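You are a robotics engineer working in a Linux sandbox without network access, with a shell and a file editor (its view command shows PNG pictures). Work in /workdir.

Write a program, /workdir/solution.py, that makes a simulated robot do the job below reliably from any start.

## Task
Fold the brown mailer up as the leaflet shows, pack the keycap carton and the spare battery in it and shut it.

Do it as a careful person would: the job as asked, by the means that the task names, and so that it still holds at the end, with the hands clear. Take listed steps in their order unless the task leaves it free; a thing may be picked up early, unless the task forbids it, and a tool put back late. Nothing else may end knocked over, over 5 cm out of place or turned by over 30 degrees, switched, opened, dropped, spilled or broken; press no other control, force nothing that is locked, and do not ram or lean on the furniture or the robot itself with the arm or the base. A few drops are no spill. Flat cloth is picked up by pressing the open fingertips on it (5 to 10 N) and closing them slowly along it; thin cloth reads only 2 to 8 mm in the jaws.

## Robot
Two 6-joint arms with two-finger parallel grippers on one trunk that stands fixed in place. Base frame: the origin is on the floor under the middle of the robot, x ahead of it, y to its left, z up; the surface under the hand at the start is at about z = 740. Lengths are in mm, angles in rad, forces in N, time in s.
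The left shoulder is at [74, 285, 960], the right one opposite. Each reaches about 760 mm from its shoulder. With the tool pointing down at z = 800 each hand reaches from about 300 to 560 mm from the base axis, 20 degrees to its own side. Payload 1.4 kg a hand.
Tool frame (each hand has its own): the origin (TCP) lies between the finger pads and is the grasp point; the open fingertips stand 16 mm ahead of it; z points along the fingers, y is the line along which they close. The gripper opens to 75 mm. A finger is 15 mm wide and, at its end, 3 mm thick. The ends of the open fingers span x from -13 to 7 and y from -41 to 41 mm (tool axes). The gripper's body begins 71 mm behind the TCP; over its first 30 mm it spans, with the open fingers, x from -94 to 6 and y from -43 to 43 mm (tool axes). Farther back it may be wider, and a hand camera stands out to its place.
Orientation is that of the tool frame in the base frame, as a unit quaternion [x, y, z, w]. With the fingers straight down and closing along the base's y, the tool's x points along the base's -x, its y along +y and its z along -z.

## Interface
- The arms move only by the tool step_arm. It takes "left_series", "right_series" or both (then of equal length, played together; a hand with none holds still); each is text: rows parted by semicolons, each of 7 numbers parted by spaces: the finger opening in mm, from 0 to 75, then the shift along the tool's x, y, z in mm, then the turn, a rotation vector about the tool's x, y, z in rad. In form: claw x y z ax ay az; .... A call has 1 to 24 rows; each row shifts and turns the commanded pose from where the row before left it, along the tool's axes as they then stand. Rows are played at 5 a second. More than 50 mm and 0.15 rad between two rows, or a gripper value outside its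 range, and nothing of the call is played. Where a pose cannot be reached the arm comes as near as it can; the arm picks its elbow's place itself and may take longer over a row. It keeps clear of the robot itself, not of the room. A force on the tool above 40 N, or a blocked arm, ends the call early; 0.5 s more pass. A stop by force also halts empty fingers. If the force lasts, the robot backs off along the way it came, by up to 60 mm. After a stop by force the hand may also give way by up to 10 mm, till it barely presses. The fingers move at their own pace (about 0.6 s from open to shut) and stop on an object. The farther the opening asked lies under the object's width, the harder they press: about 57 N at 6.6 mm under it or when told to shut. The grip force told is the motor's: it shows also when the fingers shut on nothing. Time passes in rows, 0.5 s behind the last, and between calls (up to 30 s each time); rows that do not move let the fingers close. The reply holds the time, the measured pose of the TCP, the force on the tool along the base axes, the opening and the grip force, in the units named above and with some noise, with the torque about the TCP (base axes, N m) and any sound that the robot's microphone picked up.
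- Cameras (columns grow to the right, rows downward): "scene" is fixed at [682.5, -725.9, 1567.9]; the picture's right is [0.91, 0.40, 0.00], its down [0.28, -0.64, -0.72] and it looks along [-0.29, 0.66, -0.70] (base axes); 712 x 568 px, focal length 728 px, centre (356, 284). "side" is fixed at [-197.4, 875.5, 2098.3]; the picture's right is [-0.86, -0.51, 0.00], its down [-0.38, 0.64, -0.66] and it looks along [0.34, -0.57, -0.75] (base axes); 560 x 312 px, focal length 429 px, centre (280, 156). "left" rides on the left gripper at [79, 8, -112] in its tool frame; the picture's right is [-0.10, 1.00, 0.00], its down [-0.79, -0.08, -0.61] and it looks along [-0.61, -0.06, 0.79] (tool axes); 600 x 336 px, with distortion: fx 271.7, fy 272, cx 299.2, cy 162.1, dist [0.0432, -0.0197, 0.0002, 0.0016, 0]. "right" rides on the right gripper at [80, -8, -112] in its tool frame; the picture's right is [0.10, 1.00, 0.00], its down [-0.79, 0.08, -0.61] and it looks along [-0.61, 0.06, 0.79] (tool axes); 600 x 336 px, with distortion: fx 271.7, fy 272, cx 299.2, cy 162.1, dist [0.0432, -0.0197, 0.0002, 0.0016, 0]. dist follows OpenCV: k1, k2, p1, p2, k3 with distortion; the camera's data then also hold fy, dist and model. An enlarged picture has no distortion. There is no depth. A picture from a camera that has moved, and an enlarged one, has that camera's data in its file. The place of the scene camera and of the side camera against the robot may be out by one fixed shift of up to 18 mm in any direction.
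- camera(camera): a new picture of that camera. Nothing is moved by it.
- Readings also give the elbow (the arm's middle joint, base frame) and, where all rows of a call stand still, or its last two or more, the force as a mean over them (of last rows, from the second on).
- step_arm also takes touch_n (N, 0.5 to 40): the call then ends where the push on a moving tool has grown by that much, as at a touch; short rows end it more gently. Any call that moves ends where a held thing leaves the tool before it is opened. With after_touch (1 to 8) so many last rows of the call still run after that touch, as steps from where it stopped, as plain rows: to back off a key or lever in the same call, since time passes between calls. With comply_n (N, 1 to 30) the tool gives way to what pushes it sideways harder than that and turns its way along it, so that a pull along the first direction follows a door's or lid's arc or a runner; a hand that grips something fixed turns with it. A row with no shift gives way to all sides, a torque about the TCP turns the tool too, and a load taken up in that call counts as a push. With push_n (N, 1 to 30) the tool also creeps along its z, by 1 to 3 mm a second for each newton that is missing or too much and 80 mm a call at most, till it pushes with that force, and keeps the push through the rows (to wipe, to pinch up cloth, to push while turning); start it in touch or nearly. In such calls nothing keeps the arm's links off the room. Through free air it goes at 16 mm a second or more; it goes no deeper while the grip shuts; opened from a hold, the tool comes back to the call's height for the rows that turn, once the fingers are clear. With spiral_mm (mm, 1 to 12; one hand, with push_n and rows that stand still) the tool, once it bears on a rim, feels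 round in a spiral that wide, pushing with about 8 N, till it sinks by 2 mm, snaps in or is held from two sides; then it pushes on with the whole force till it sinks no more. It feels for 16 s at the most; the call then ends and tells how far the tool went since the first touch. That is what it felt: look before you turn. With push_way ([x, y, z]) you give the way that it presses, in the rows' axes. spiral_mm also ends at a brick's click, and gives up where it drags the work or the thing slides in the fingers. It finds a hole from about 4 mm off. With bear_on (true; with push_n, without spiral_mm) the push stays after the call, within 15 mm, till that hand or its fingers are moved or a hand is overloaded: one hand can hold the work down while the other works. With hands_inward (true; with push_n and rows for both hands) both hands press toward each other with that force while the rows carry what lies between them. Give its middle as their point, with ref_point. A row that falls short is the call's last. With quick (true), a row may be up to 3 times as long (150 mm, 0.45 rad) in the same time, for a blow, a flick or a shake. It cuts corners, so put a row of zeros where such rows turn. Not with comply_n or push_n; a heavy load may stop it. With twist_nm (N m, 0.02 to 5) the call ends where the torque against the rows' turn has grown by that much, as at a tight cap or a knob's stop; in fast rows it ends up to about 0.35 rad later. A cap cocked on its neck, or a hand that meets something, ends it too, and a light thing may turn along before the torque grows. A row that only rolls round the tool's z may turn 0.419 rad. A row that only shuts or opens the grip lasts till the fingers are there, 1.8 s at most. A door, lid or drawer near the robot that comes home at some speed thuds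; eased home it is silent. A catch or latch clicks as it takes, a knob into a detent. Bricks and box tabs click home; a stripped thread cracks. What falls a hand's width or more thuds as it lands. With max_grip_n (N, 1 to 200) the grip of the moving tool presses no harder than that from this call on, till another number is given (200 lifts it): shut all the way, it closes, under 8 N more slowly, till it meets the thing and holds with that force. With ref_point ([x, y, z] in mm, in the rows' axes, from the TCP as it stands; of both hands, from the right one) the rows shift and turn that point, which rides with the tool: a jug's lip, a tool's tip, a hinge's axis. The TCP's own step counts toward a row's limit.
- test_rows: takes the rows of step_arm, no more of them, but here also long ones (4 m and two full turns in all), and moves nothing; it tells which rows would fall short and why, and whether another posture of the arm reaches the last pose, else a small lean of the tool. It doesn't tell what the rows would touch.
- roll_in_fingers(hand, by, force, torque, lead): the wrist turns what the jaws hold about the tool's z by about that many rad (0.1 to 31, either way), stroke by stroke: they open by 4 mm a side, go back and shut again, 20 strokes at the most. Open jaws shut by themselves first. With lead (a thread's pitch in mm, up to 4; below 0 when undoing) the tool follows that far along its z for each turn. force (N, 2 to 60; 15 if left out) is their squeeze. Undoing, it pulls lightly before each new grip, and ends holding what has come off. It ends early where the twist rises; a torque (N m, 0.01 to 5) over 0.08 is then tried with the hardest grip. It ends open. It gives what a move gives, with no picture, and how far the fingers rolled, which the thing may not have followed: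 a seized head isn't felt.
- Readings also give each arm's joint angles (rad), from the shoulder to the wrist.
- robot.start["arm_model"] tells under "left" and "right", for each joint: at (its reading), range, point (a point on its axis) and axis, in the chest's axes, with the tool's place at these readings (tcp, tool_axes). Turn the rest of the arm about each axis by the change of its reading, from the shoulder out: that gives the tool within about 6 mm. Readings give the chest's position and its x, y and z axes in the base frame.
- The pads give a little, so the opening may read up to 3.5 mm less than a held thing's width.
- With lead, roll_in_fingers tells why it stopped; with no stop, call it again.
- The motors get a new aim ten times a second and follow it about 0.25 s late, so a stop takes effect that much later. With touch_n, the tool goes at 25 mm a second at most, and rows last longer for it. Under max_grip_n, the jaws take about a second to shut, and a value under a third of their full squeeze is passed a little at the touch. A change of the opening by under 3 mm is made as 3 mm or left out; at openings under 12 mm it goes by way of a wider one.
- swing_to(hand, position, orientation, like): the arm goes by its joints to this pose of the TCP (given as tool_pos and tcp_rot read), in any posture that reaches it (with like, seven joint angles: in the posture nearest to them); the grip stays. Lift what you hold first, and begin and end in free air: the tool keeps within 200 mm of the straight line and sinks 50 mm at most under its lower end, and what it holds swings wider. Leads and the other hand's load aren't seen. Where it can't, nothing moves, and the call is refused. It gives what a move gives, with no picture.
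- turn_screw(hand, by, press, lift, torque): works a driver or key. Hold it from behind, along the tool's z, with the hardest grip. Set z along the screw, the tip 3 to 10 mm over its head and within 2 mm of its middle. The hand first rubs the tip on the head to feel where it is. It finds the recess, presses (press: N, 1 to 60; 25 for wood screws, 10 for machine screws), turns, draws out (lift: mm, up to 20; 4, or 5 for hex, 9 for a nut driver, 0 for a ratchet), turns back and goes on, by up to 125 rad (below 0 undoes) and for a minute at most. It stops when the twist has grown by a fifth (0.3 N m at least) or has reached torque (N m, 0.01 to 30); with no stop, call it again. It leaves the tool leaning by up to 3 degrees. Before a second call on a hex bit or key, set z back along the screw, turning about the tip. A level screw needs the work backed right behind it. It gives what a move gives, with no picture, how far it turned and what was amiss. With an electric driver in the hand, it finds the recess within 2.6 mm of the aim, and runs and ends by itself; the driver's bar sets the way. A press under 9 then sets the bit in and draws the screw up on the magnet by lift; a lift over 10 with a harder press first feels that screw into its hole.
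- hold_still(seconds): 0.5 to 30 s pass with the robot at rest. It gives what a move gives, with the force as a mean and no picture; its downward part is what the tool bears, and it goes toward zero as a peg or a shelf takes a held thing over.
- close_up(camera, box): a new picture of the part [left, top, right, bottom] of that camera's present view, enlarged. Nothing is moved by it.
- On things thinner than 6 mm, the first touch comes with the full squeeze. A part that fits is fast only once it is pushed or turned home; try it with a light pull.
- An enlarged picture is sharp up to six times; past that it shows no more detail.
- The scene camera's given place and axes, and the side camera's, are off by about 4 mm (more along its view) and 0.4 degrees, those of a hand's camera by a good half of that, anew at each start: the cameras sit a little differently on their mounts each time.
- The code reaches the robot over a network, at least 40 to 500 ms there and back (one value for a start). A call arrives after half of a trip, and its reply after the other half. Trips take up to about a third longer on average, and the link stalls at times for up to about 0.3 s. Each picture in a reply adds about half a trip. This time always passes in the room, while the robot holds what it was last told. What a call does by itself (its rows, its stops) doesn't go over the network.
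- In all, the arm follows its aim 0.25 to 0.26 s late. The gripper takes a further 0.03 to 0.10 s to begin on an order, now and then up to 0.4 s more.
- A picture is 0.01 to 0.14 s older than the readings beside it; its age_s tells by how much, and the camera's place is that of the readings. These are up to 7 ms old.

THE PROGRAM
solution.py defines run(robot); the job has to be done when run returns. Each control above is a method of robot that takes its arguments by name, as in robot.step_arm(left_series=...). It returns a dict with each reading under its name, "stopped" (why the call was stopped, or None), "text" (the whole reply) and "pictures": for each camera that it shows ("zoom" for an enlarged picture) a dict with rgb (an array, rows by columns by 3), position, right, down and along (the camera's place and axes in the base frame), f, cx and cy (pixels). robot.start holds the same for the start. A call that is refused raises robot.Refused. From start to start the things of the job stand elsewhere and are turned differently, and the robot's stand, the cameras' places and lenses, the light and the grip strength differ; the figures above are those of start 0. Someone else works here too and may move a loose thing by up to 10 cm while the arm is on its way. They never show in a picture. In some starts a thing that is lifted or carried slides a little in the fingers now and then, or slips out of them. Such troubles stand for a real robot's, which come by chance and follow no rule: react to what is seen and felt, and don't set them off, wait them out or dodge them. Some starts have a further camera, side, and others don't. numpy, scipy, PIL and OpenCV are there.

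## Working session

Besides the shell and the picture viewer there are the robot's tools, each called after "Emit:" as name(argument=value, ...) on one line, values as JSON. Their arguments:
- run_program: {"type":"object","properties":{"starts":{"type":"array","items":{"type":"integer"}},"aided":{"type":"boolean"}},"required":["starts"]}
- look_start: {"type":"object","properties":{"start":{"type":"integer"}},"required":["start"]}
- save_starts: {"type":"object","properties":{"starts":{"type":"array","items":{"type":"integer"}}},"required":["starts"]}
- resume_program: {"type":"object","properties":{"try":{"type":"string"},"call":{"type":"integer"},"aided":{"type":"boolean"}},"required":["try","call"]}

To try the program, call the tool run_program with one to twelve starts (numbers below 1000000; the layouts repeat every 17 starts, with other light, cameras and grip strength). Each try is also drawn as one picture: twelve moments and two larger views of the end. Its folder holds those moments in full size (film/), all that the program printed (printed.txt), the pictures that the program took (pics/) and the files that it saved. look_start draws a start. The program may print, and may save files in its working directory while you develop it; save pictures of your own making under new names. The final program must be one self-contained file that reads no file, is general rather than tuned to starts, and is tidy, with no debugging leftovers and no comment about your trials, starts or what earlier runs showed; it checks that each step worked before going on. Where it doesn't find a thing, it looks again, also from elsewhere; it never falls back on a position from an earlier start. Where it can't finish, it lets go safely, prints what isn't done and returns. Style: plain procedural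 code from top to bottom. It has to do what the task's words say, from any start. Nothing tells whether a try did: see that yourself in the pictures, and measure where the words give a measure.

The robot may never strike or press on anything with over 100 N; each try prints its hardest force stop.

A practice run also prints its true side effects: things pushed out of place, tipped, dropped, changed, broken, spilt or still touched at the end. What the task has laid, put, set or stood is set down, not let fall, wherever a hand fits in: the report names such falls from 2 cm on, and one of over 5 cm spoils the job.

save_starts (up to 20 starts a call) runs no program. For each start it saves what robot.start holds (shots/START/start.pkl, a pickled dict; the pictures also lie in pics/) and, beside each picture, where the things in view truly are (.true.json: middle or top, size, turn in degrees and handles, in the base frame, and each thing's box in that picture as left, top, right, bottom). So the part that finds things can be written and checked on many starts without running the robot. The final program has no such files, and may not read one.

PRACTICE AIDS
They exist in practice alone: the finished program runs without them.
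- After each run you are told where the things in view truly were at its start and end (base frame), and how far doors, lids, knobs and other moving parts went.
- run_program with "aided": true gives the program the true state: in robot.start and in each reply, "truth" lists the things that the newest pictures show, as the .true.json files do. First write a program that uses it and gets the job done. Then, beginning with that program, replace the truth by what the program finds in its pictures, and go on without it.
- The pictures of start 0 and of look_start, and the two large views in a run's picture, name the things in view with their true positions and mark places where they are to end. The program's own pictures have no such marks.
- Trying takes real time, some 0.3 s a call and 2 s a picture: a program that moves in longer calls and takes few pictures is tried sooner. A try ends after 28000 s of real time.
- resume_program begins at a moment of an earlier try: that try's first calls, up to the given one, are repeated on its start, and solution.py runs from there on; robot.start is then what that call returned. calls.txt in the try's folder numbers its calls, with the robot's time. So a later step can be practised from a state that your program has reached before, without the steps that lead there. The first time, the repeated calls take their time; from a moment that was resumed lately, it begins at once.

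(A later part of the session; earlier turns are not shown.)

```bash
cd /workdir && cat src/e_table.py src/f_fold.py
```

```text
# ---------------------------------------------------------------- the table, and sliding the mailer on it

MIDDLE = np.array([0.0, 55.0, 0.0])
OUTLINE = np.c_[RIM[::4, 1:3], 0 * RIM[::4, 0]]


def map_table(views):
    """Notes for each place how far it is from the table's end, and from what stands on its far side."""
    grid, wood, seen = table_grid(0, 5), 0, 0
    for view in views:
        tint, ok = top_view(view, view["tint"], grid)
        wood, seen = wood + ok * (tint > 0.75 * np.median(view["tint"][(view["tint"] > 0.3) & ~view["dark"]])), seen + ok
    _, patch, stats, _ = cv2.connectedComponentsWithStats(((wood <= seen / 2) | (wood < 2)).astype(np.uint8))
    free = (patch == 0) | (stats[patch, cv2.CC_STAT_AREA] < 600)
    for name, mask in (("support", free), ("room", free | (grid[..., 0] < 560))):
        S[name] = 5 * cv2.distanceTransform(mask.astype(np.uint8), cv2.DIST_L2, 5)


def margin(name, points):
    cells = np.clip(np.round((points[..., :2] + [0, 750]) / 5).astype(int), 0, np.array(S[name].shape) - 1)
    return S[name][cells[..., 0], cells[..., 1]]


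def work_place(wanted, borne):
    """The pose nearest to the wanted one at which the table bears these points of the mailer."""
    poses = pose_grid(np.array(wanted, float), np.arange(-100, 101, 5), np.arange(-15, 16, 5))
    lacking = np.maximum(15 - margin("support", carry_all(np.c_[borne, np.zeros(len(borne))], ZERO, poses)), 0).sum(1)
    return poses[(np.linalg.norm((poses - wanted) * [2, 1, 4], axis=1) + 20 * lacking).argmin()]


def next_stroke(pose, goal):
    """The next pose on the way: the blank is turned where there is room for it, a part of the turn at a time."""
    here, there = carry(MIDDLE, ZERO, pose), carry(MIDDLE, ZERO, goal)
    left = wrap(goal[2] - pose[2])
    if abs(left) > 20:
        places = table_grid(-TABLE, 10).reshape(-1, 3)
        lacking = 3 * np.maximum(250 - margin("room", places), 0) + 10 * np.maximum(100 - margin("support", places), 0)
        there = places[(np.linalg.norm(places - there, axis=1) + lacking).argmin()]
        left *= (np.linalg.norm(there - here) < 50) / np.ceil(abs(left) / 40)
    middle = here + (there - here) / np.ceil(np.linalg.norm(there - here) / 160 + 1e-6)
    return np.r_[(middle - turn(UP, pose[2] + left) @ MIDDLE)[:2], pose[2] + left]


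def swept_places(pose, goals):
    """Where the blank's outline passes on its way through the goals."""
    poses = [pose]
    for goal in goals:
        for _ in range(8):
            poses += list(np.linspace(poses[-1], next_stroke(poses[-1], goal), 5))
    return carry_all(OUTLINE, ZERO, np.array(poses)).reshape(-1, 3)


def slide_points(pose, goal, panels):
    """For each hand a point of the flat card to press on: far apart, over the table and within easy reach."""
    flat = cv2.erode(FACES[[NAMES.index(name) for name in panels]].max(0), np.ones((35, 35)))
    rows, columns = np.nonzero(flat[::5, ::5])
    points = np.c_[5 * columns - 230, 5 * rows - 130, np.full(len(rows), TABLE + 2)]
    path, chosen = carry_all(points, ZERO, np.linspace(pose, goal, 5)), {}
    for h, out in zip(HANDS, (1, -1)):
        far = np.maximum(np.linalg.norm(path[..., :2] - S["arm"][h]["points"][0, :2], axis=2) - 420, 0)
        awkward = far + np.maximum(260 - path[..., 0], 0) + 4 * np.maximum(20 - margin("support", path), 0)
        chosen[h] = points[(out * path[..., 1] - 3 * awkward).min(0).argmax()]
    return chosen


def slide_stroke(goal, panels):
    """Both hands slide the card to the goal, the one with the longer way pressing harder; then they make up for their lag."""
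    pose, R = S["x"][BOX:BOX + 3].copy(), {"left": ori(90, 0, 20), "right": ori(-90, 0, -20)}
    steps = np.linspace(pose, goal, int(np.linalg.norm((goal - pose) * [1, 1, 3]) / 12) + 4)
    paths = {h: carry_all(point[None], ZERO, steps)[:, 0] for h, point in slide_points(pose, goal, panels).items()}
    swing(**{h: spot(paths[h][0] + 60 * UP, R[h], 0) for h in HANDS})
    move(**{h: [spot(path[0] + 10 * UP, R[h]), spot(path[0], R[h], mm=5), spot(path[0], R[h], push=-4 * UP, rows=2)] for h, path in paths.items()})
    lengths, ways, press = {h: np.linalg.norm(path[-1] - path[0]) for h, path in paths.items()}, {}, {}
    for h in HANDS:
        path = paths[h] = paths[h] + tip(h) - paths[h][0]
        press[h] = 6 + 7 * lengths[h] / max(lengths.values())
        ways[h] = [spot(path[0], R[h], push=-press[h] * UP, rows=3)]
        for i, (a, b) in enumerate(zip(path, path[1:]), 1):
            ways[h].append(spot(b, R[h], push=press[h] * (0.42 * (b - a) / (np.linalg.norm(b - a) + 0.1) - UP), rows=3 if i == 1 else 1))
    for _ in range(4):
        move(**ways)
        lags = {h: (paths[h][-1] - tip(h)) * [1, 1, 0] for h in HANDS}
        if max(map(np.linalg.norm, lags.values())) < 4:
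            break
        ways = {h: [dict(ways[h][-1], p=ways[h][-1]["p"] + np.clip(lags[h], -15, 15), rows=3)] for h in HANDS}
    move(**{h: [spot(tip(h), R[h], push=-press[h] * UP, rows=3), spot(tip(h), R[h]), spot(tip(h) + 60 * UP, R[h])] for h in HANDS})


def slide_mailer(goal, panels):
    for _ in range(12):
        pose = S["x"][BOX:BOX + 3]
        if np.linalg.norm(pose[:2] - goal[:2]) < 8 and abs(wrap(pose[2] - goal[2])) < 2.5:
            return
        aim = next_stroke(pose, goal)
        slide_stroke(aim, panels)
        S["x"][BOX:BOX + 3] = aim
        use_frame([*aim[:2], -90] if abs(wrap(aim[2] + 90)) > 15 else aim)
        rest()
        look()


# ---------------------------------------------------------------- folding

LID_BACK = (-45, 21)


def rest():
    """Both hands go to where they are clear of the mailer and their cameras see it."""
    move(work=[way([115, -20, 145], ori(-15, 14, -5), 0)], hold=[way([-115, -20, 145], ori(195, -14, -5), 0)])
    S["trail"] = []


def hold_down(p, R, above=90):
    """The holding hand's way down onto the point p, on which it then presses."""
    S["hold"] = way(p, R)
    return [way(p + above * UP, R, 0), way(p + 10 * UP, R), way(p, R, mm=5), brace(ZERO)]


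def brace(push, rows=4):
    return dict(S["hold"], push=work_axes() @ push - 16 * UP, rows=rows)


def let_go(above=90):
    return [dict(S["hold"], p=S["hold"]["p"] + z * UP) for z in (0, 12, above)]


def panel(name, **angles):
    """The turn and shift of a wall or the lid in the mailer's frame."""
    return folded({**{crease: angle(crease) for crease in ("front", "back", "lid")}, **angles})[name]


def swung(out, angle):
    """Directions along and across a flap that points out when flat and is raised by angle."""
    c, s = cos_sin(angle)
    return out * c + UP * s, UP * c - out * s


def edge_way(flap, angle, press, lift, rock=24, yaw=4, deep=0, beyond=0, z=0, down=0, grip=62, back=7, **pace):
    """The outer finger's pad against a flap's far edge, pressing toward the crease and lifting."""
    out, along = flap["out"], flap["along"]
    R = turn(cross(out, along), yaw) @ tilt(tilt(frame(-UP, along), along, rock), out, back)
    radial, across = swung(out, angle)
    return way(flap["crease"] + z * UP + radial * (flap["reach"] + beyond), R, grip, fingertip(R, out, grip / 2) + [6.5, 0, -deep],
               across * lift - radial * press - UP * down, on_pad=True, **pace)


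def catch_edge(flap, press):
    """Presses the pad against the flat card's edge and rocks it, so that the edge rides up onto the pad."""
    touch = edge_way(flap, 0, 0, 0, 0, -9, beyond=8, z=-3, mm=4)
    move(work=[edge_way(flap, 0, 0, 0, 0, -9, beyond=10, z=6), touch])
    z = where("work", touch["at"])[2] - 0.5
    move(hold=[brace(flap["out"] * press / 2, 6)],
         work=[edge_way(flap, 0, 0, 0, 0, -9, beyond=6, z=z, rows=1), edge_way(flap, 0, 3, 0, 0, -9, z=z, down=1, rows=3),
               edge_way(flap, 0, press, 0, 0, -9, z=z, down=1.5, rows=3)])
    move(work=[edge_way(flap, 0, press, 0, 24, -9, z=z, down=3, rows=8)])
    move(work=[edge_way(flap, 0, press, 0, z=z, down=2, rows=5)])


def raise_front(attempt):
    flap = dict(crease=np.array([55, -54, 0]), out=-EY, along=EX, reach=60)
    leant = tilt(ori(-107), [-1, 0.3, 0], 35)
    holding = hold_down(np.array([-14, 38, 2]), leant, 50)
    suspect({"front": (0, 111), "left front ear": (-24, 6), "right front ear": (-24, 6)})
    move(hold=[way([-120, 30, 100], leant)])
    if angle("front") < 15:
        swing(work=edge_way(flap, 0, 0, 0, 0, -9, beyond=10, z=35))
        move(hold=holding)
        catch_edge(flap, 8)
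        move(work=[edge_way(flap, 6, 8, 1.8, deep=5, rows=3), edge_way(flap, 16, 8, 4.4, deep=5, rows=3),
                   edge_way(flap, 30, 7, 4.6, deep=5, rows=4), edge_way(flap, 55, 4, 4.6, 26, 0, 8, rows=5)])
        expect({"front": 50})
        glance({"front": (0, 75)})
        if angle("front") < 30:
            raise Trouble("the front wall's edge slipped off the finger")
    else:
        behind = min(angle("front") - 10, 55)
        swing(work=edge_way(flap, behind, 0, 0, 26, 0, 8, 8, z=50))
        move(hold=holding)
        move(work=[edge_way(flap, behind, 0, 0, 26, 0, 8, 8, mm=10), edge_way(flap, 55, 2, 4.6, 26, 0, 10, mm=5)])
    R = ori(0, 30, -5)

    def over(angle, r, push=0, grip=34, mm=8):
        radial, across = swung(-EY, angle)
        return way([63, -54, 0] + r * radial, R, grip, fingertip(R, -EY, grip / 2) + 6 * EX, push * across, mm=mm, on_pad=True)

    move(hold=[brace(-3 * EY)], work=[edge_way(flap, 70, 1, 4.5, 28, 0, 14, grip=55, mm=5), over(90, 46, 5, 40)])
    move(work=[over(120, 50, 5), over(144, 52, 10)])
    wait(12)
    move(hold=[brace(ZERO)], work=[over(130, 52, 2), over(100, 52), over(80, 52), over(80, 100, mm=20)])
    move(hold=let_go(), work=[way([150, -20, 120], R)])
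    expect({"front": 82})


def lid_height():
    Q, t = panel("lid")
    return (Q @ [80, 212, 1.5] + t)[2]


def raise_back(attempt):
    out, along = heading(70.4), heading(-19.6)
    point, leant, upright = np.array([-8, -16, 2]), ori(180, -20, -26), ori(180, -20, -5)
    holding = [way(point + [0, 3, 10], upright), way(point + [0, 0, 8], leant)] + hold_down(point, leant)[2:]
    R = tilt(tilt(frame(-UP, along), along, 10), out, 5)
    pad = fingertip(R, out, 31) + 6 * EX

    def edge(off, z, press=0, down=0, **pace):
        return way([96, 207, z] + out * off, R, 62, pad, -out * press - UP * down, **pace)

    def lift(angle, x, r, press=0, push=0, z=0, mm=8):
        radial, across = swung(EY, angle)
        return way([x, 54, z] + r * radial, R, 62, pad, push * across - press * (radial + 0.35 * EX), mm=mm)

    def under(angle, x, r, press=0, push=0, z=0, R=ori(0, 35, 22), mm=12):
        radial, across = swung(EY, angle)
        return way([x, 54, z] + r * radial, R, 0, fingertip(R, -EY, 2.5), push * across - press * radial, mm=mm)

    suspect({"front": (54, 99), "back": (0, 111), "lid": LID_BACK, "left back ear": (-24, 6), "right back ear": (-24, 6)})
    swing(hold=way(point + [-25, 5, 80], upright, 0), work=way([170, 120, 110], R, 0))
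    move(hold=holding)
    if lid_height() < 12:
        move(work=[edge(8, 35), edge(8, 6), edge(8, -1, mm=4), edge(-1, -1, mm=4)])
        move(hold=[brace(2 * out)], work=[edge(-2, -1, 3, 7, rows=4), edge(-2, -1, 5, 2, rows=3), edge(-2, -1, 5, rows=2)])
        move(work=[lift(angle, 95, 150, 4.8, 1.7, -1, 4) for angle in (10, 22, 35)])
        move(hold=[brace(ZERO)], work=[lift(22, 95, 153, 1, 0.5, -2), lift(15, 98, 160), lift(15, 108, 165)])
        expect({"back": 8})
        glance({"back": (0, 24)})
        if lid_height() < 8:
            raise Trouble("the lid's edge slipped off the finger")
    low, start = tilt(frame(-UP, along), along, 35), np.clip(angle("back") - 12, 8, 55)
    stages = [(25, 83, 156, 4, 1.5, -16, low, 6), (45, 83, 154, 3, 1.5, -16, low, 8), (60, 83, 152, 2, 1.5, -16, low),
              (75, 83, 135, 1, 1.5, 0, ori(0, 35, 0)), (90, 83, 130, 1, 1.5), (105, 80, 115, 1, 1.7), (115, 70, 85, 1, 2.3),
              (122, 62, 55, 1, 3.5), (142, 62, 55, 0, 10)]
    move(work=[under(start + 12, 110 + 1.4 * (start - 8), 180, R=low, mm=20), under(start, 105, 170, z=-16, R=low, mm=15),
               under(start, 85, 160, z=-16, R=low, mm=8), under(start, 83, 158, 4, z=-16, R=low, mm=8)])
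    move(work=[under(*stage) for stage in stages if stage[0] > start])
    wait(12)
    move(work=[under(125, 62, 55, 0, 2, mm=8), under(95, 62, 55, mm=8), under(60, 62, 55, mm=15), under(60, 170, 60, mm=40),
               way([190, 50, 70], ori(0, 35, 0)), way([180, -10, 110], ori(0, 25, -8))])
    move(hold=[S["hold"], way(point + [0, 3, 8], leant), way([-30, -5, 10], ori(180, -25, -10)), way([-60, -5, 90], ori(180, -25, -10))])
    expect({"back": 82, "lid": -18})


# For each ear: its angle, how far out and up it is pushed, the hand's lean toward X and Y, and the push.
EAR_STROKES = {
    "back": [(-14, 95, 22, 28, 18), (-38, 46, 18, 28, 22), (-10, 38, 18, 28, 25, 1), (35, 37, 18, 34, 10, 2),
             (80, 37, 18, 35, -10, 2.3), (120, 37, 18, 30, -20, 2.3), (150, 37, 18, 30, -28, 2.3)],
    "front": [(-22, 95, 30, 30, -5), (-42, 48, 20, 30, -10), (-10, 38, 18, 30, -18, 1), (35, 37, 18, 34, -12, 2),
              (80, 37, 18, 35, 0, 2.3), (120, 37, 18, 35, 10, 2.3), (145, 37, 18, 35, 14, 2.3)]}
EAR_FOLDED = 80


def fold_ears(attempt):
    def behind(wall, angle, r, up, lean_x, lean_y, push=0):
        (Q, t), (radial, across) = panel(wall), swung(EX, angle)
        point = [85, (54 + up) * (1 if wall == "back" else -1), 1.5] + r * radial
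        return way(Q @ point + t, ori(-160, lean_x, lean_y), 0, push=push * Q @ across)

    suspect({"front": (48, 99), "back": (48, 99), "lid": LID_BACK, "front ear": (-15, 120), "back ear": (-15, 120)})
    move(hold=hold_down(np.array([-46, -3, 2]), ori(180, -20, -8)),
         work=[way([180, -10, 110], ori(-30, 25, -8)), way([200, 0, 70], ori(-100, 25, 0)), way([190, 30, 45], ori(-160, 28, 10))])
    for wall, strokes in EAR_STROKES.items():
        if angle(wall + " ear") < EAR_FOLDED:
            move(work=[behind(wall, *stroke) for stroke in strokes[:2]])
            move(10, work=[behind(wall, *stroke) for stroke in strokes[2:]])
            wait(4 + 6 * attempt)
            move(14, work=[behind(wall, *stroke[:5]) for stroke in strokes[5:3:-1]]
                 + [behind(wall, 60, 60, 25, *strokes[4][3:5]), behind(wall, 35, 100, 40, *strokes[4][3:5])])
            expect({wall + " ear": 86})
    move(hold=let_go(), work=[way([190, -30, 100], ori(-90, 25, 0)), way([170, -10, 110], ori(0, 25, -8))])


def straighten_walls():
    """Folding the ears has bent both walls outward; this pushes them upright again."""
    def wing(back, x=100, off=5, push=0):
        Q, t = panel("lid", back=back)
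        return way(Q @ [x, 205, 1.5] + t + [0, off, -18], ori(0, 35, 5), 0, push=-push * EY)

    def front(angle, r, off, push=0, x=60):
        radial, across = swung(-EY, angle)
        return way([x, -54, 1.5] + r * radial + off * across, ori(0, 35, -8), 0, push=push * across)

    if angle("back") < 82:
        now = angle("back")
        move(work=[way([200, 40, 110], ori(0, 35, 5)), wing(now, 190, 25), wing(now, 100, 25)])
        move(12, work=[wing(now), wing(max(now, 78), push=0.5), wing(92, push=1.5), wing(75), wing(75, 190)])
        expect({"back": 83})
    if angle("front") < 82:
        move(work=[way([190, -20, 90], ori(0, 35, -8)), front(55, 55, -8, x=140), front(55, 50, -8)])
        move(12, work=[front(75, 48, -6, 1), front(90, 48, -6, 3), front(60, 50, -8), front(55, 55, -8, x=140)])
        expect({"front": 85})
    move(work=[way([200, -30, 100], ori(0, 35, -8))])


def lift_side_flap():
    flap = dict(crease=np.array([88.3, -8, 0]), out=EX, along=-EY, reach=127)
    move(work=[edge_way(flap, 0, 0, 0, 0, -9, beyond=10, z=45)])
    catch_edge(flap, 6)
    move(work=[edge_way(flap, 4, 5, 0.8, deep=5, rows=3), edge_way(flap, 14, 4, 1.4, deep=5, rows=4),
               edge_way(flap, 30, 3, 1.5, deep=5, rows=5), edge_way(flap, 55, 1.5, 1.5, 26, 0, 10, rows=6)])
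    expect({"outer": 45, "top": 12, "inner": 10})
    glance({"outer": (0, 66)})
    if angle("outer") < 25:
        raise Trouble("the side flap's edge slipped off the finger")
    move(hold=[brace(EX)], work=[edge_way(flap, 85, 0, 1.5, 26, 0, 14, -3, back=12, rows=6)])
    move(15, work=[edge_way(flap, 65, 0, 0, 26, 0, 14, -1, back=12), edge_way(flap, 50, 0, 0, 26, 0, 0, 23, back=12)])
    expect({"outer": 37, "top": 2, "inner": 1})


def side_finger(which, x, z, lean, grip=0, push=ZERO):
    """One fingertip of the hand that reaches over the side wall from the front: the inner (-1) or the outer one (1)."""
    R = ori(-90, lean, -25)
    return way([x, 4, z], R, grip, fingertip(R, which * EX, grip / 2), push, on_pad=True)


def roll_side_wall():
    """The fingers push the side flap upright; then, opening, they roll its end over and down."""
    def outside(angle, r, lean, push=0, grip=0):
        radial, across = swung(EX, angle)
        return side_finger(1 if grip else -1, *([88.3, 0, 1.5] + r * radial - 3 * across)[::2], lean, grip, push * across)

    def rolled(angle, lean, grip, push_x, push_z):
        radial, across = swung(EX, 90 + angle)
        point = [88.3 - 6.8 * angle / 150, 0, 62.5] + 45 * radial - 2 * across
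        return side_finger(-1, *point[::2], lean, grip, np.array([push_x, 0, push_z]))

    now, bent = angle("outer"), angle("top") > 30
    suspect({"outer": (0, 96), "top": (45, 90), "inner": (45, 108)})
    if bent:
        move(work=[side_finger(1, 200, 110, 35, 75), side_finger(1, 180, 35, 35, 75), outside(now - 15, 55, 35, 0, 75)])
        move(10, work=[outside(now, 48, 35, 2, 75), outside(max(now, 70), 46, 35, 3, 75), outside(90, 46, 35, 3.5, 75), outside(90, 44, 20, 3, 68)])
    else:
        move(work=[way([215, 0, 130], ori(-90, 25, -25), 0), outside(now - 22, 135, 28), outside(now - 14, 105, 28)])
        move(12, work=[outside(now, 105, 28, 1), outside(70, 105, 25, 1.6), outside(90, 106, 22, 2)])
        move(10, work=[rolled(20, 18, 12, -3.3, -1.2), rolled(45, 14, 45, -2.5, -2.5), rolled(65, 12, 64, -1.5, -3.2), rolled(90, 12, 62, 0, -3.5)])
    move(8, work=[rolled(105, 11, 56, -1, -3.4), rolled(120, 10, 50, -1.5, -3), rolled(135, 9, 42, -2, -2.5), rolled(150, 8, 32, -2.5, -2)])


def lock_side_wall():
    """The fingers pinch the rolled wall together and the palm presses it down, so that its tabs click into the floor."""
    def palm(z, grip, push, lean=0, x=85, **pace):
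        return way([x, -22, z], ori(-90, lean, -45), grip, [6, 0, -58], push, **pace)

    move(5, work=[palm(69, 29, [-2, 1.5, -1], x=77), palm(67, 0, ZERO, rows=4), palm(67, 0, ZERO, rows=5)])
    move(options=dict(max_grip_n=8), work=[palm(65, 0, -6 * UP, -2, rows=4), palm(64, 0, -20 * UP, -2, rows=5), palm(64, 0, -20 * UP, -2, rows=4)])
    move(options=dict(max_grip_n=200), work=[palm(64, 22, -20 * UP, -2, rows=3)])
    move(work=[palm(64, 22, -20 * UP, -8, rows=3), palm(64, 22, -20 * UP, -8, rows=3)])
    move(hold=[brace(ZERO, 6)], work=[palm(66, 22, ZERO, rows=6), palm(70, 32, ZERO, rows=2), way([85, 0, 90], ori(-90, 0, -25))])
    expect({"outer": 90, "top": 90, "inner": 90, "front ear": 90, "back ear": 90, "front": 90, "back": 89})


def build_side(attempt):
    suspect({"lid": LID_BACK, "outer": (0, 60)})
    move(hold=hold_down(np.array([-28, 0, 2]), ori(180, -32, -3)), work=[way([180, -10, 130], ori(0, 25, -8))])
    if angle("outer") < 20 and angle("top") < 30:
        straighten_walls()
        lift_side_flap()
    roll_side_wall()
    lock_side_wall()
    if S["clicks"] >= 2:
        S["locked"] |= {named(name) for name in ("front ear", "back ear", "outer", "top", "inner")}
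    move(hold=let_go(), work=[way([140, -10, 120], ori(-45, 20, -15), 0)])
```

```bash
cd /workdir && cat src/g_pack.py src/h_shut.py src/i_run.py; cat dev/z_debug.py; cat dev/mk.sh; cat dev/all.txt
```

```text
# ---------------------------------------------------------------- packing

PACKER = {"battery": "left", "carton": "right"}
PACKING = {"battery": ori(-90, -10, -22), "carton": ori(0)}


def in_mailer(name):
    """The thing's middle, how far it reaches from there along X and Y, and its yaw, in the mailer's frame."""
    pose = S["x"][BOX:BOX + 3]
    yaw = S[name][2] - pose[2]
    return carry(np.r_[S[name][:2], 0], pose, ZERO)[:2], abs(turn(UP, yaw))[:2, :2] @ ITEMS[name][:2] / 2, yaw


def inside(name):
    return bool(S["locked"]) and (abs(in_mailer(name)[0]) < [85, 54]).all()


def from_above(name):
    """The tool's axes for a grasp across the thing; the battery is taken with a lean that later clears the lid."""
    h, pose, options = PACKER[name], S[name], []
    if inside(name):
        return turn(UP, wrap(in_mailer(name)[2] - 90 * (name == "battery"), 180)) @ way(ZERO, PACKING[name])["R"]
    for end in (heading(pose[2]), -heading(pose[2])):
        R = tilt(frame(-UP, end), end, 22 * (name == "battery"))
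        q, miss = posture(h, spot([*pose[:2], TABLE], R))
        options.append((abs(q[5]) + miss + max(0, 230 - pose[0] - 150 * end[0]) / 30, R))
    return min(options, key=lambda option: option[0])[1]


def look_around(name):
    """Looks for a thing over its hand's half of the table."""
    h, views = PACKER[name], []
    out = 1 if h == "left" else -1
    for x, y, roll in ((330, 260, 90), (330, 380, 90), (300, 300, 180), (420, 260, 0), (330, 200, -60)):
        swing(**{h: spot([x, y * out, TABLE + 200], ori(roll * out), 0)})
        views += [photograph(h), make_view(call("camera", camera="scene")["pictures"]["scene"], "scene")]
        pose = find_item(views, name)
        if pose is not None:
            return pose
    raise Trouble("the %s is nowhere to be seen" % name)


def locate(name):
    """Brings the open hand over the thing and measures where it lies now; gives the tool's axes."""
    h = PACKER[name]
    for _ in range(4):
        R, believed, base = from_above(name), S[name], 3 * inside(name)
        swing(**{h: spot([*believed[:2], TABLE] + R @ [15, 0, -90], R, 75)})
        views = [photograph(h)]
        pose, clarity = fit_item(views, name, believed, base)
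        if clarity < 0.45:
            pose = find_item(views, name, base)
        S[name] = look_around(name) if pose is None else pose
        if clarity >= 0.45 and np.linalg.norm(pose[:2] - believed[:2]) < 15 and abs(wrap(pose[2] - believed[2], 180)) < 15:
            return from_above(name)
    raise Trouble("the %s does not show clearly" % name)


def held(name):
    return abs(gap(PACKER[name]) + 1 - ITEMS[name][1]) < 4


def check_held(name):
    if not held(name):
        raise Trouble("the %s is not in the fingers" % name)


def pick_up(name):
    """Gives the height of the fingertips over the thing's underside."""
    h, R = PACKER[name], locate(name)
    z, place = 5 + 6.5 * abs(R[2, 0]), np.r_[S[name][:2], TABLE + 3 * inside(name)]
    opening = ITEMS[name][1] + (11 if inside(name) else 25)
    move(**{h: [spot(place + 75 * UP, R, opening), spot(place + 30 * UP, R), spot(place + z * UP, R, mm=8)]})
    if tip(h)[2] > place[2] + z + 6:
        raise Trouble("a finger came down on the %s" % name)
    move(options=dict(max_grip_n=20), **{h: [spot(place + z * UP, R, 0, rows=7)]})
    check_held(name)
    S["carrying"] = name
    move(**{h: [spot(place + (z + 12) * UP, R, mm=5)]})
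    check_held(name)
    return z


def set_down(name, place, R, lift):
    h = PACKER[name]
    move(**{h: [spot(place + 10 * UP, R, mm=15), spot(place, R, mm=5)]})
    check_held(name)
    S["carrying"], S[name] = None, np.r_[place[:2], np.degrees(np.arctan2(R[1, 1], R[0, 1])) + 90]
    move(options=dict(max_grip_n=200), **{h: [spot(place, R, ITEMS[name][1] + 6, rows=4), spot(place + 35 * UP, R, mm=10), spot(place + lift, R)]})


def handle(name, step, done, *arguments):
    """Moves a thing until it is seen to lie as it should; one that got away is looked for and taken again."""
    h = PACKER[name]
    S["side"] = 1 if h == "right" else -1
    for _ in range(6):
        if done(name, *arguments):
            return
        try:
            step(name, *arguments)
        except Trouble as trouble:
            print("moving the %s: %s" % (name, trouble))
            carried, S["carrying"], R = S["carrying"], None, fk(h, S["q"][h])[1]
            if carried and held(name):
                back_out()
            else:
                S[name][:2] = tip(h)[:2] if carried else S[name][:2]
                move(options=dict(max_grip_n=200), **{h: [spot(tip(h), R, min(75, gap(h) + 8), rows=3), spot([*tip(h)[:2], TABLE + 120], R, mm=15)]})
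            locate(name)
        swing(work=way([150, -20, 145], ori(-15, 14, -5), 0))
        rest()
        look()
    if not done(name, *arguments):
        raise Trouble("could not put the %s in its place" % name)


def out_of_the_way(name, swept):
    return np.linalg.norm(swept[:, :2] - S[name][:2], axis=1).min() > ITEMS[name][0] / 2 + 22


def put_aside(name, swept):
    """Sets a thing down where the blank and the fingers will not come."""
    h, out = PACKER[name], 1 if PACKER[name] == "left" else -1
    places = table_grid(0, 20).reshape(-1, 3)
    clear = np.linalg.norm(places[:, None, :2] - swept[::7, :2], axis=2).min(1)
    lacking = np.maximum(ITEMS[name][0] / 2 + 55 - clear, 0) + np.maximum(80 - margin("support", places), 0)
    place = places[(np.linalg.norm(places[:, :2] - [370, 330 * out], axis=1) + 10 * lacking).argmin()]
    z = pick_up(name)
    S[name] = np.r_[place[:2], 0]
    R = from_above(name)
    swing(**{h: spot(place + (z + 20) * UP, R)})
    set_down(name, place + z * UP, R, 100 * UP)
    locate(name)


def packed(name):
    """The thing lies clear of where the wings and the tuck come down, and the battery leaves room for the carton."""
    middle, half, _ = in_mailer(name)
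    return (middle - half > [-72, -44]).all() and (middle + half < [-24 if name == "battery" else 72, 53]).all()


def pack(name):
    """The battery goes crosswise at the left end, the carton lengthwise beside it."""
    h, R, was_inside = PACKER[name], PACKING[name], inside(name)
    taken = sum(in_mailer("battery")[:2])[0]
    x, last_x, y = (48, 48, 4) if name == "battery" else ((taken + 80) / 2, taken + 49.5, 2)
    z = pick_up(name)
    if not was_inside:
        swing(work=way([190, -10, z + 20], R), hold=way([-210, -20, 145], ori(195, -20, -5)))
        move(work=[way([175, -10, z + 76], R), way([x, y - 4, z + 76], R)])
    check_held(name)
    seen, clarity = fit_item([photograph(h)], name, tip(h), tip(h)[2] - TABLE - z)
    along = work_axes() @ (EY if name == "battery" else EX)
    slid = along * np.clip((seen[:2] - tip(h)[:2]) @ along[:2], -20, 20) * (clarity > 0.3)
    above, goal = way([x, y, z + 16], R), way([last_x, y, z + 3], R)
    move(15, **{h: [dict(above, p=above["p"] - slid)]})
    set_down(name, goal["p"] - slid, goal["R"], work_axes() @ [0, -8, 90])
    S[name] = fit_item([photograph(h)], name, goal["p"], 3)[0]


# ---------------------------------------------------------------- shutting

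WING_FOLDED = 84


def fold_wing(attempt):
    """One finger of the open hand folds the wing far over, while the other one backs the lid."""
    (Q, t), (c, s), peak = panel("lid"), cos_sin(68), 157 + 4 * attempt

    def on_lid(x, z, grip, push=ZERO, up=44, yaw=15, back=0, **pace):
        R = Q @ turn(-EY, yaw) @ turn(-EX, back) @ frame([-s, -c, 0], np.array([c, -s, 0]))
        return way(Q @ [x, 115 + up, 1.5 + z] + t, R, grip, fingertip(R, Q[:, 2], grip / 2), Q @ push, on_pad=True, **pace)

    def behind(angle, grip, push, off, skew=0, r=40, **more):
        radial, across = swung(EX, angle)
        point = 76.7 * EX + r * radial - off * across
        return on_lid(point[0], point[2], grip, push * swung(EX, angle + skew)[1], **more)

    def braced(*ways):
        ways = [dict(w, rows=w.get("rows", 4)) for w in ways]
        move(work=ways, hold=[brace(-(work_axes().T @ w["push"]) * [0.8, 0.8, 0] - UP, w["rows"]) for w in ways])

    suspect({"lid": LID_BACK, "wing": (0, 120)})
    move(hold=hold_down(np.array([-6, -8, 19]), ori(180, -30, -16), 75), work=[way([200, 0, 130], ori(0, 35, -5), 50)])
    move(work=[on_lid(175, 10, 50, up=90, yaw=30), on_lid(160, -15, 50, up=65, yaw=30, back=12), on_lid(122, -22, 50, yaw=30, back=12, mm=15)])
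    braced(behind(0, 50, 1, 11, 45, 43, yaw=30, back=12, rows=2), behind(18, 50, 4, 4, 40, yaw=30, back=12),
           behind(35, 50, 4.2, 3, 30, yaw=30, back=12), behind(55, 50, 4, 3, 20, yaw=25, back=8))
    grip, end = 52 * cos_sin(peak - 15)[1] + 3, 52 * swung(EX, peak)[0]
    braced(behind(90, 54, 3.8, 1.5), behind(120, 50, 4, 1.5, -20, up=48), on_lid(43, 33, grip + 4, [-3.5, 0, -1], 52),
           on_lid(69.7 + end[0], end[2] - 0.5, grip, [-1.5, 0, 0], 55, rows=3))
    wait(3)
    braced(on_lid(45, 44, 56, up=55), on_lid(75, 54, 62, up=55, rows=3))
    move(work=[on_lid(110, 58, 62, up=58), on_lid(165, 50, 62, up=85)])
    move(hold=let_go(75), work=[way([200, 0, 130], ori(0, 35, -5), 0)])
    expect({"wing": 87, "lid": angle("lid") - 1})


def astride(opening, tuck, on_tuck, on_lid, tuck_torque=0.2, lid_torque=0.18, up=0, off=0, ahead=0, lean=55, **pace):
    """One fingertip on the tuck and one on the lid, which stands open by opening; the torques (N m) bend their creases."""
    (along_lid, across_lid), (along_tuck, across_tuck) = swung(-EY, opening), swung(-EY, opening - tuck)
    hinge = np.array([18, 54, 62.5])
    front = hinge + 105 * along_lid + on_tuck * along_tuck + 1.5 * across_tuck
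    span, z = hinge + on_lid * along_lid + (1.5 + off) * across_lid - front, ori(0, lean, -3)[:, 2]
    span[0] = -(span @ z) / z[0]
    R, grip = frame(z, cross(-span, z)), min(75, np.linalg.norm(span))
    first = 1000 * tuck_torque / on_tuck
    second = max(0, 1000 * lid_torque - first * (on_tuck + 105 * cos_sin(tuck)[0])) / on_lid
    return way(front + [0, -ahead, up], R, grip, fingertip(R, -EY, grip / 2) + 6.5 * EX,
               -first * across_tuck - second * across_lid, on_pad=True, **pace)


def fold_tuck():
    """The left hand pinches the tuck and bends it forward; the right hand takes it over."""
    (c, s), opening = cos_sin(48), 90 - angle("lid")
    square = frame([-s, -c, 0], np.array([c, -s, 0]))

    def pinch(tuck, grip, down=0, back=0, out=0, lean=0, r=33, more=0, **pace):
        poses = folded(dict(back=90, lid=90 - opening - more, tuck=tuck))
        Q, t = poses["tuck"]
        at = TIP + square.T @ (out * square[:, 2] - r * EY)
        return way(Q @ [27, 220, 1.5] + t, Q @ turn(EX, lean) @ square, grip, at, poses["lid"][0] @ [0, -down, -back], **pace)

    S["side"] = -1
    reach = [way([150, -10, 170], ori(0, 40, -10), 50), pinch(0, 50, out=90, lean=15), pinch(0, 50, lean=8, mm=15)]
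    bend = [pinch(25, 0, 6, 1.5, rows=4), pinch(60, 0, 6, 1.5, rows=6), pinch(97, 0, 6, 1.5, more=2, rows=6)]
    ease, leave = [pinch(97, 0, 2, more=2, rows=5)], [pinch(97, 18, more=2, rows=4), pinch(97, 18, r=65, out=12, more=2, mm=12),
                                                     pinch(85, 18, r=70, out=40, more=2)]
    move(left=reach, right=[way([-200, 0, 200], ori(180, -40, -10), 50)])
    move(left=[pinch(8, 0, rows=5), pinch(8, 0, rows=3)])
    if not 1 < gap("left") < 4:
        raise Trouble("the tuck is not between the fingers")
    move(left=bend)
    S["side"], opening = 1, opening + 2
    move(right=[astride(opening, 97, 44, 100, 0, 0, 50, 16, 15), astride(opening, 97, 44, 100, 0, 0, 35, 16), astride(opening, 97, 44, 100, 0, 0, 10, 16, mm=15)])
    move(right=[astride(opening, 100, 44, 92, 0.17, 0, off=12, rows=5)], left=ease)
    move(left=leave)
    move(8, right=[astride(109, 112, 42, 78, lid_torque=0, off=2)])
    move(left=[way([-200, -10, 120], ori(180, -40, -10), 75)])


def shut_lid(attempt):
    suspect({"lid": (-30, 93), "tuck": (0, 111)})
    fold_tuck()
    for stage in ((97, 112, 42, 70), (80, 112, 42, 56), (62, 112, 42, 42)):
        move(10, work=[astride(*stage)])
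    move(10, work=[astride(48, 113, 42, 36, lean=50), astride(37, 116, 42, 34, lean=45), astride(28, 113, 40, 32, 0.15, lean=45)])
    R = ori(0, 45, -3)

    def on_lid(y, opening, push, **pace):
        along, across = swung(-EY, opening)
        return way([14, y, 64 + (54 - y) * along[2] / -along[1]], R, 75, fingertip(R, EY, 37.5) + 6.5 * EX, -push * across, on_pad=True, **pace)

    move(6, work=[on_lid(22, 20, 6), on_lid(10, 10, 5), on_lid(-10, 0, 6), on_lid(-10, 0, 10)])
    wait(5)
    move(work=[on_lid(-10, 0, 0), on_lid(-10, 50, 0, mm=10)])
    expect({"lid": 90, "tuck": 90, "left wing": 90, "right wing": 90})


# ---------------------------------------------------------------- the job

SURVEY = [([330, -40, 210], (0, 0, 0)), ([300, -70, 200], (-90, 0, 5)), ([130, -80, 200], (-90, 0, 0)), ([150, 0, 170], (0, 10, 0)),
          ([150, 50, 150], (45, 15, 5)), ([170, -10, 110], (0, 35, 0)), ([130, -70, 130], (-45, 20, -20)), ([110, -20, 150], (-150, 25, -5))]


def begin(robot):
    S.update(robot=robot, read=dict(robot.start), arm={h: load_arm(robot.start, h) for h in HANDS}, x=FIRST_GUESS.copy(),
             clicks=0, locked=set(), ranges={}, side=1, trail=[], carrying=None, q={}, aim={}, sent={}, slide={}, push={}, command={})
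    S["grip"], S["scene"] = {h: gap(h) for h in HANDS}, make_view(robot.start["pictures"]["scene"], "scene")
    for h in HANDS:
        resync(h)


def survey():
    """Finds the blank, the table and the things, and calibrates the arms and cameras on the blank's outline."""
    for _ in range(3):
        views = []
        use_frame([370, 0, -90])
        for i, (p, lean) in enumerate(SURVEY):
            goals = {}
            for S["side"] in (-1, 1):
                goals[hand("work")] = way(p, ori(*lean), 0)
            swing(**goals)
            views += [photograph(h) for h in HANDS]
            if i in (0, 3):
                views.append(make_view(call("camera", camera="scene")["pictures"]["scene"], "scene"))
        good = views
        for _ in range(2):
            S["x"], S["doubt"] = FIRST_GUESS.copy(), np.diag(FIRST_DOUBT ** 2)
            find_blank([aim_view(view, S["x"]) for view in good][2:7])
            fit_blank(good)
            count, good = len(good), [view for view in good if share([view]) > 0.12 or agreement([view], S["x"])[1].sum() < 30]
            if len(good) == count or len(good) < 14:
                break
        for h in HANDS:
            resync(h)
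        if len(good) >= 14:
            break
    else:
        raise Trouble("the flat mailer was not found")
    map_table(views)
    rest()
    for name in ITEMS:
        S[name] = find_item(views, name)
        if S[name] is None:
            S[name] = look_around(name)
            rest()


def achieve(task, step, lacking, tries, tolerance=0):
    """Does a step until the pictures show that nothing is lacking."""
    for attempt in range(tries):
        if lacking() <= 0:
            return
        try:
            step(attempt)
        except Trouble as trouble:
            print("%s: %s" % (task, trouble))
            back_out()
        rest()
        look()
    if lacking() > tolerance:
        raise Trouble("could not " + task)


def do_job():
    survey()
    first = work_place([338, -60, -95], [(-14, 38), (-8, -16), (0, 0)])
    second = work_place([378, 0, -90], [(-85, -25), (85, -25), (-85, 25), (85, 25)])
    swept = swept_places(S["x"][BOX:BOX + 3], [first, second])
    for name in ITEMS:
        handle(name, put_aside, out_of_the_way, swept)
    look()
    slide_mailer(first, NAMES)
    achieve("fold the front wall", raise_front, lambda: 72 - angle("front"), 4, 10)
    achieve("fold the back wall", raise_back, lambda: 72 - angle("back"), 4, 10)
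    slide_mailer(second, ["left inner", "left top", "left outer", "right inner", "right top", "right outer"])
    for S["side"] in (1, -1):
        achieve("fold the ears", fold_ears, lambda: EAR_FOLDED - min(angle("front ear"), angle("back ear")), 3, 15)
    for S["side"] in (1, -1):
        S["clicks"] = 0
        achieve("lock the side wall", build_side, lambda: named("inner") not in S["locked"], 4)
    for name in ITEMS:
        handle(name, pack, packed)
    for S["side"] in (1, -1):
        achieve("fold the lid's wing", fold_wing, lambda: WING_FOLDED - angle("wing"), 3, 4)
    achieve("shut the lid", shut_lid, lambda: 85 - angle("lid"), 1)


def run(robot):
    begin(robot)
    try:
        do_job()
    except Trouble as trouble:
        print("Not finished:", trouble)


# ================================================================ practice only
import pickle, time, glob, sys, traceback
np.set_printoptions(precision=1, suppress=True, linewidth=220)
D = dict(calls=0, truth={}, looks=[], skip=None, off=None)
TN = {"front wall": "front", "back wall": "back", "lid": "lid", "tuck flap": "tuck"}
for _w in ("left ", "right "): TN.update({_w + a: _w + b for a, b in (("front ear", "front ear"), ("back ear", "back ear"), ("lid wing", "wing"), ("outer wall", "outer"), ("wall top", "top"), ("inner wall", "inner"))})
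SH = lambda n: n.replace("left ", "L").replace("right ", "R").replace("front ear", "fe").replace("back ear", "be")
def print(*a):
    with open("log.txt", "a") as f: f.write(" ".join(str(x) for x in a) + "\n")
_call = call
def call(control, **k):
    r = _call(control, **k); D["calls"] += 1
    if control in ("step_arm", "hold_still"):
        for l in r.get("text", "").split("\n"):
            if not l.startswith(("played all", "t:", "left_", "right_", "chest", "left joints", "right joints", "truth", "taken", "stops so far")): print("   #%d" % D["calls"], l[:200])
    if r.get("pictures"):
        for t in r.get("truth", []): D["truth"][t["name"]] = dict(t, n=D["calls"])
        D["pic"] = next(iter(r["pictures"].values()))
    return r
def true_state(since):
    T = {n: t for n, t in D["truth"].items() if t["n"] > since}; b = T.get("brown mailer")
    return None if not b else np.array([*b["centre"][:2], b["yaw"]]), {TN[n[13:]]: t["now"] for n, t in T.items() if "now" in t}, b["tilt"] if b else 0
_photograph = photograph
def photograph(camera):
    v = _photograph(camera); D["shot"].append({k: v[k] for k in ("camera", "rgb", "f", "centre", "lens", "p", "R", "doubt", "q") if k in v}); return v
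D["shot"] = []
def where_from(): return "%s:%d" % (sys._getframe(2).f_code.co_name, sys._getframe(2).f_lineno)
def keep(rec):
    D["looks"].append(1); rec.update(shots=D["shot"], t=S["read"]["t"], call=D["calls"], side=S["side"], truth={n: t for n, t in D["truth"].items()}, off=D["off"])
    with open("looks.pkl", "ab") as f: pickle.dump(rec, f)
_look, _glance, _measure = look, glance, measure
def measure(views, ranges): D["views"] = views; _measure(views, ranges)
def look(): return logged_look(None)
def glance(ranges): logged_look(ranges)
def where_from(n=2): return "%s:%d" % (sys._getframe(n).f_code.co_name, sys._getframe(n).f_lineno)
def logged_look(given):
    if D["skip"]: return
    n0, x0, t0 = D["calls"], S["x"].copy(), time.process_time(); D["shot"] = []; ranges = given or dict(S["ranges"])
    _glance(given) if given else _look(); views = D["views"]; pose, A, tl = true_state(n0); x = S["x"]; s = ""
    keep(dict(kind="look", locked=set(S["locked"]), tag=where_from(3), x0=x0, x=x.copy(), doubt=S["doubt"], ranges={named(n): r for n, r in ranges.items()}, pose=pose, angles=A))
    if pose is not None:
        e = x[BOX:BOX + 3] - pose - D["off"]; e[2] = wrap(e[2]); s = "box %s moved %s err %s%s" % (x[BOX:BOX + 3].round().astype(int), (x - x0)[BOX:BOX + 3].round().astype(int), e, " TILT %.0f" % tl if tl > .6 else "")
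        if FIX and np.linalg.norm(e * [1, 1, 2]) > 8:
            x[BOX:BOX + 3] -= e; s += " FIXBOX"
            if len(views) > 1: use_frame(x[BOX:BOX + 3])
    sh = share(views)
    for n, a in A.items():
        e = x[CREASE[n]] - a
        if abs(e) > 3 or abs(a - D.setdefault("last", {}).get(n, 0)) > 2 or n in map(named, ranges): s += " %s=%.0f%s" % (SH(n), a, "(%+.0f)" % e if abs(e) > 1.5 else ""); D["last"][n] = a
        if FIX and abs(e) > 8: x[CREASE[n]] = a; s += "!"
    print(" look%d #%d t%.0f %s sh%.2f %.1fs" % (len(D["looks"]) - 1, D["calls"], S["read"]["t"], where_from(3), sh, time.process_time() - t0), s)
    return views
def peek(tag, cameras=("work",), at=TIP):
    """a picture and the true state, with no effect on the estimate"""
    n0 = D["calls"]; D["shot"] = []
    for c in cameras: photograph(c)
    pose, A, tl = true_state(n0); keep(dict(kind="peek", tag=tag, x0=S["x"].copy(), x=S["x"].copy(), doubt=S["doubt"], ranges={}, pose=pose, angles=A)); s = ""
    if pose is not None:
        e = pose + D["off"] - np.r_[S["frame"][0][:2], np.degrees(np.arctan2(S["frame"][1][1, 0], S["frame"][1][0, 0]))]; s = "box %s %+.0f%s" % ((work_axes()[:2, :2].T @ e[:2]).round().astype(int), wrap(e[2]), " TILT %.0f" % tl if tl > .6 else "")
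    for n, a in A.items():
        if abs(a - D.setdefault("last", {}).get(n, 0)) > 1.5: s += " %s=%.0f" % (SH(n), a); D["last"][n] = a
    I = lambda v: " ".join("%.0f" % x for x in v)
    print("  peek%d #%d %s" % (len(D["looks"]) - 1, D["calls"], tag), s, "| H %s (%s) W %s (%s) g%.0f" % (I(where("hold")), I(pushing("hold")), I(where("work", at)), " ".join("%.1f" % x for x in pushing("work")), gap("work")))
_move = move
def move(mm=30, options={}, **ways):
    _move(mm, options, **ways); f = sys._getframe(1)
    while f.f_code.co_name in ("braced",): f = f.f_back
    if f.f_code.co_name in PEEK: peek("%s:%d" % (f.f_code.co_name, f.f_lineno), PEEK[f.f_code.co_name], ways["work"][-1]["at"] if "work" in ways else TIP)
_fit_item = fit_item
def fit_item(views, name, place, base=0):
    D["shot"] = D["shot"][-len(views):]
    r = _fit_item(views, name, place, base); t = D["truth"].get({"battery": "spare battery", "carton": "keycap carton"}[name])
    if sys._getframe(1).f_code.co_name != "find_item":
        keep(dict(kind="item", tag=name, x=S["x"].copy(), x0=S["x"].copy(), place=place, base=base, result=r, pose=None, angles={})); D["shot"] = []
        if t: print("  item%d #%d %s" % (len(D["looks"]) - 1, D["calls"], where_from()), name, r[0], "clar %.2f" % r[1], "err", np.r_[r[0][:2] - t["centre"][:2] - D["off"][:2], wrap(r[0][2] - t["yaw"] - D["off"][2], 180)], "z %.0f tilt %.0f" % (t["centre"][2] - TABLE, t.get("tilt", 0)), "stale" if t["n"] < D["calls"] - 2 else "")
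    return r
_rest = rest
def rest():
    if not D["skip"]: _rest()
def staged(f):
    def g(*a, **k):
        key = (f.__name__ + " " + " ".join(x for x in a[:1] if isinstance(x, str)) + (" %d" % len(a[1]) if f.__name__ == "slide_mailer" else " " + a[1].__name__ if f.__name__ == "handle" else "") + (" " + "LR"[S["side"] > 0] if f.__name__ == "achieve" else "")).strip()
        if D["skip"] and D["skip"] != key: return
        if D["skip"]: D["skip"] = None; S.update(D.pop("state")); S["read"].update(S["robot"].start)
        if any(s in key for s in UNTIL): raise Trouble("stopping before " + key)
        print("== %s #%d t%.0f" % (key, D["calls"], S["read"]["t"]))
        pickle.dump((key, {k: v for k, v in S.items() if k != "robot"}, {k: D[k] for k in ("calls", "off", "truth")}), open("ck_%d.pkl" % D["calls"], "wb"))
        r = f(*a, **k)
        if f.__name__ == "survey":
            pose = true_state(-1)[0]; D["off"] = S["x"][BOX:BOX + 3] - pose; D["off"][2] = wrap(D["off"][2]); print(" box", S["x"][BOX:BOX + 3], "off", D["off"], "joints", S["x"][6:12], S["x"][24:30], "items", S["battery"], S["carton"])
        return r
    return g
survey, handle, slide_mailer, achieve = map(staged, (survey, handle, slide_mailer, achieve))
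_begin = begin
def begin(robot):
    if "arm_model" in robot.start and robot.start["t"] < .1: return _begin(robot)
    best = []
    for path in glob.glob("/workdir/runs/%03d_*/ck_*.pkl" % RESUME):
        key, state, d = pickle.load(open(path, "rb"))
        best.append((abs(state["read"]["t"] - robot.start["t"]) + sum(np.linalg.norm(np.array(robot.start[h + "_tool_pos"]) - state["read"][h + "_tool_pos"]) for h in HANDS), -d["calls"], key, state, d))
    miss, _, key, state, d = min(best, key=lambda b: b[:2]); state.setdefault("locked", set()); state.setdefault("ranges", {}); S.update(state, robot=robot); D.update(d, skip=key, state=dict(state)); print("resumed", key, d["calls"], "miss %.1f" % miss)
_run = run
def run(robot):
    t0 = time.time()
    try: _run(robot)
    except Exception: print(traceback.format_exc())
    peek("end", ("left", "right", "scene")); print("done t%.0f calls %d real %.0f" % (S["read"]["t"], D["calls"], time.time() - t0))
# usage: mk.sh "FIX=1; PEEK={}; UNTIL=[]; RESUME=0"   (no argument: the plain program)
cd /workdir; cat src/*.py > solution.py
if [ -n "$1" ]; then cat dev/z_debug.py >> solution.py; echo "FIX=1; PEEK={}; UNTIL=[]; RESUME=0; $1" >> solution.py; fi
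python3 -c "import ast;ast.parse(open('solution.py').read())"; wc -l solution.py
PEEK={k:("work",) for k in ("catch_edge","raise_front","raise_back","fold_ears","straighten_walls","lift_side_flap","roll_side_wall","lock_side_wall","fold_wing")}; PEEK.update(fold_tuck=("left",), shut_lid=("left",))
```

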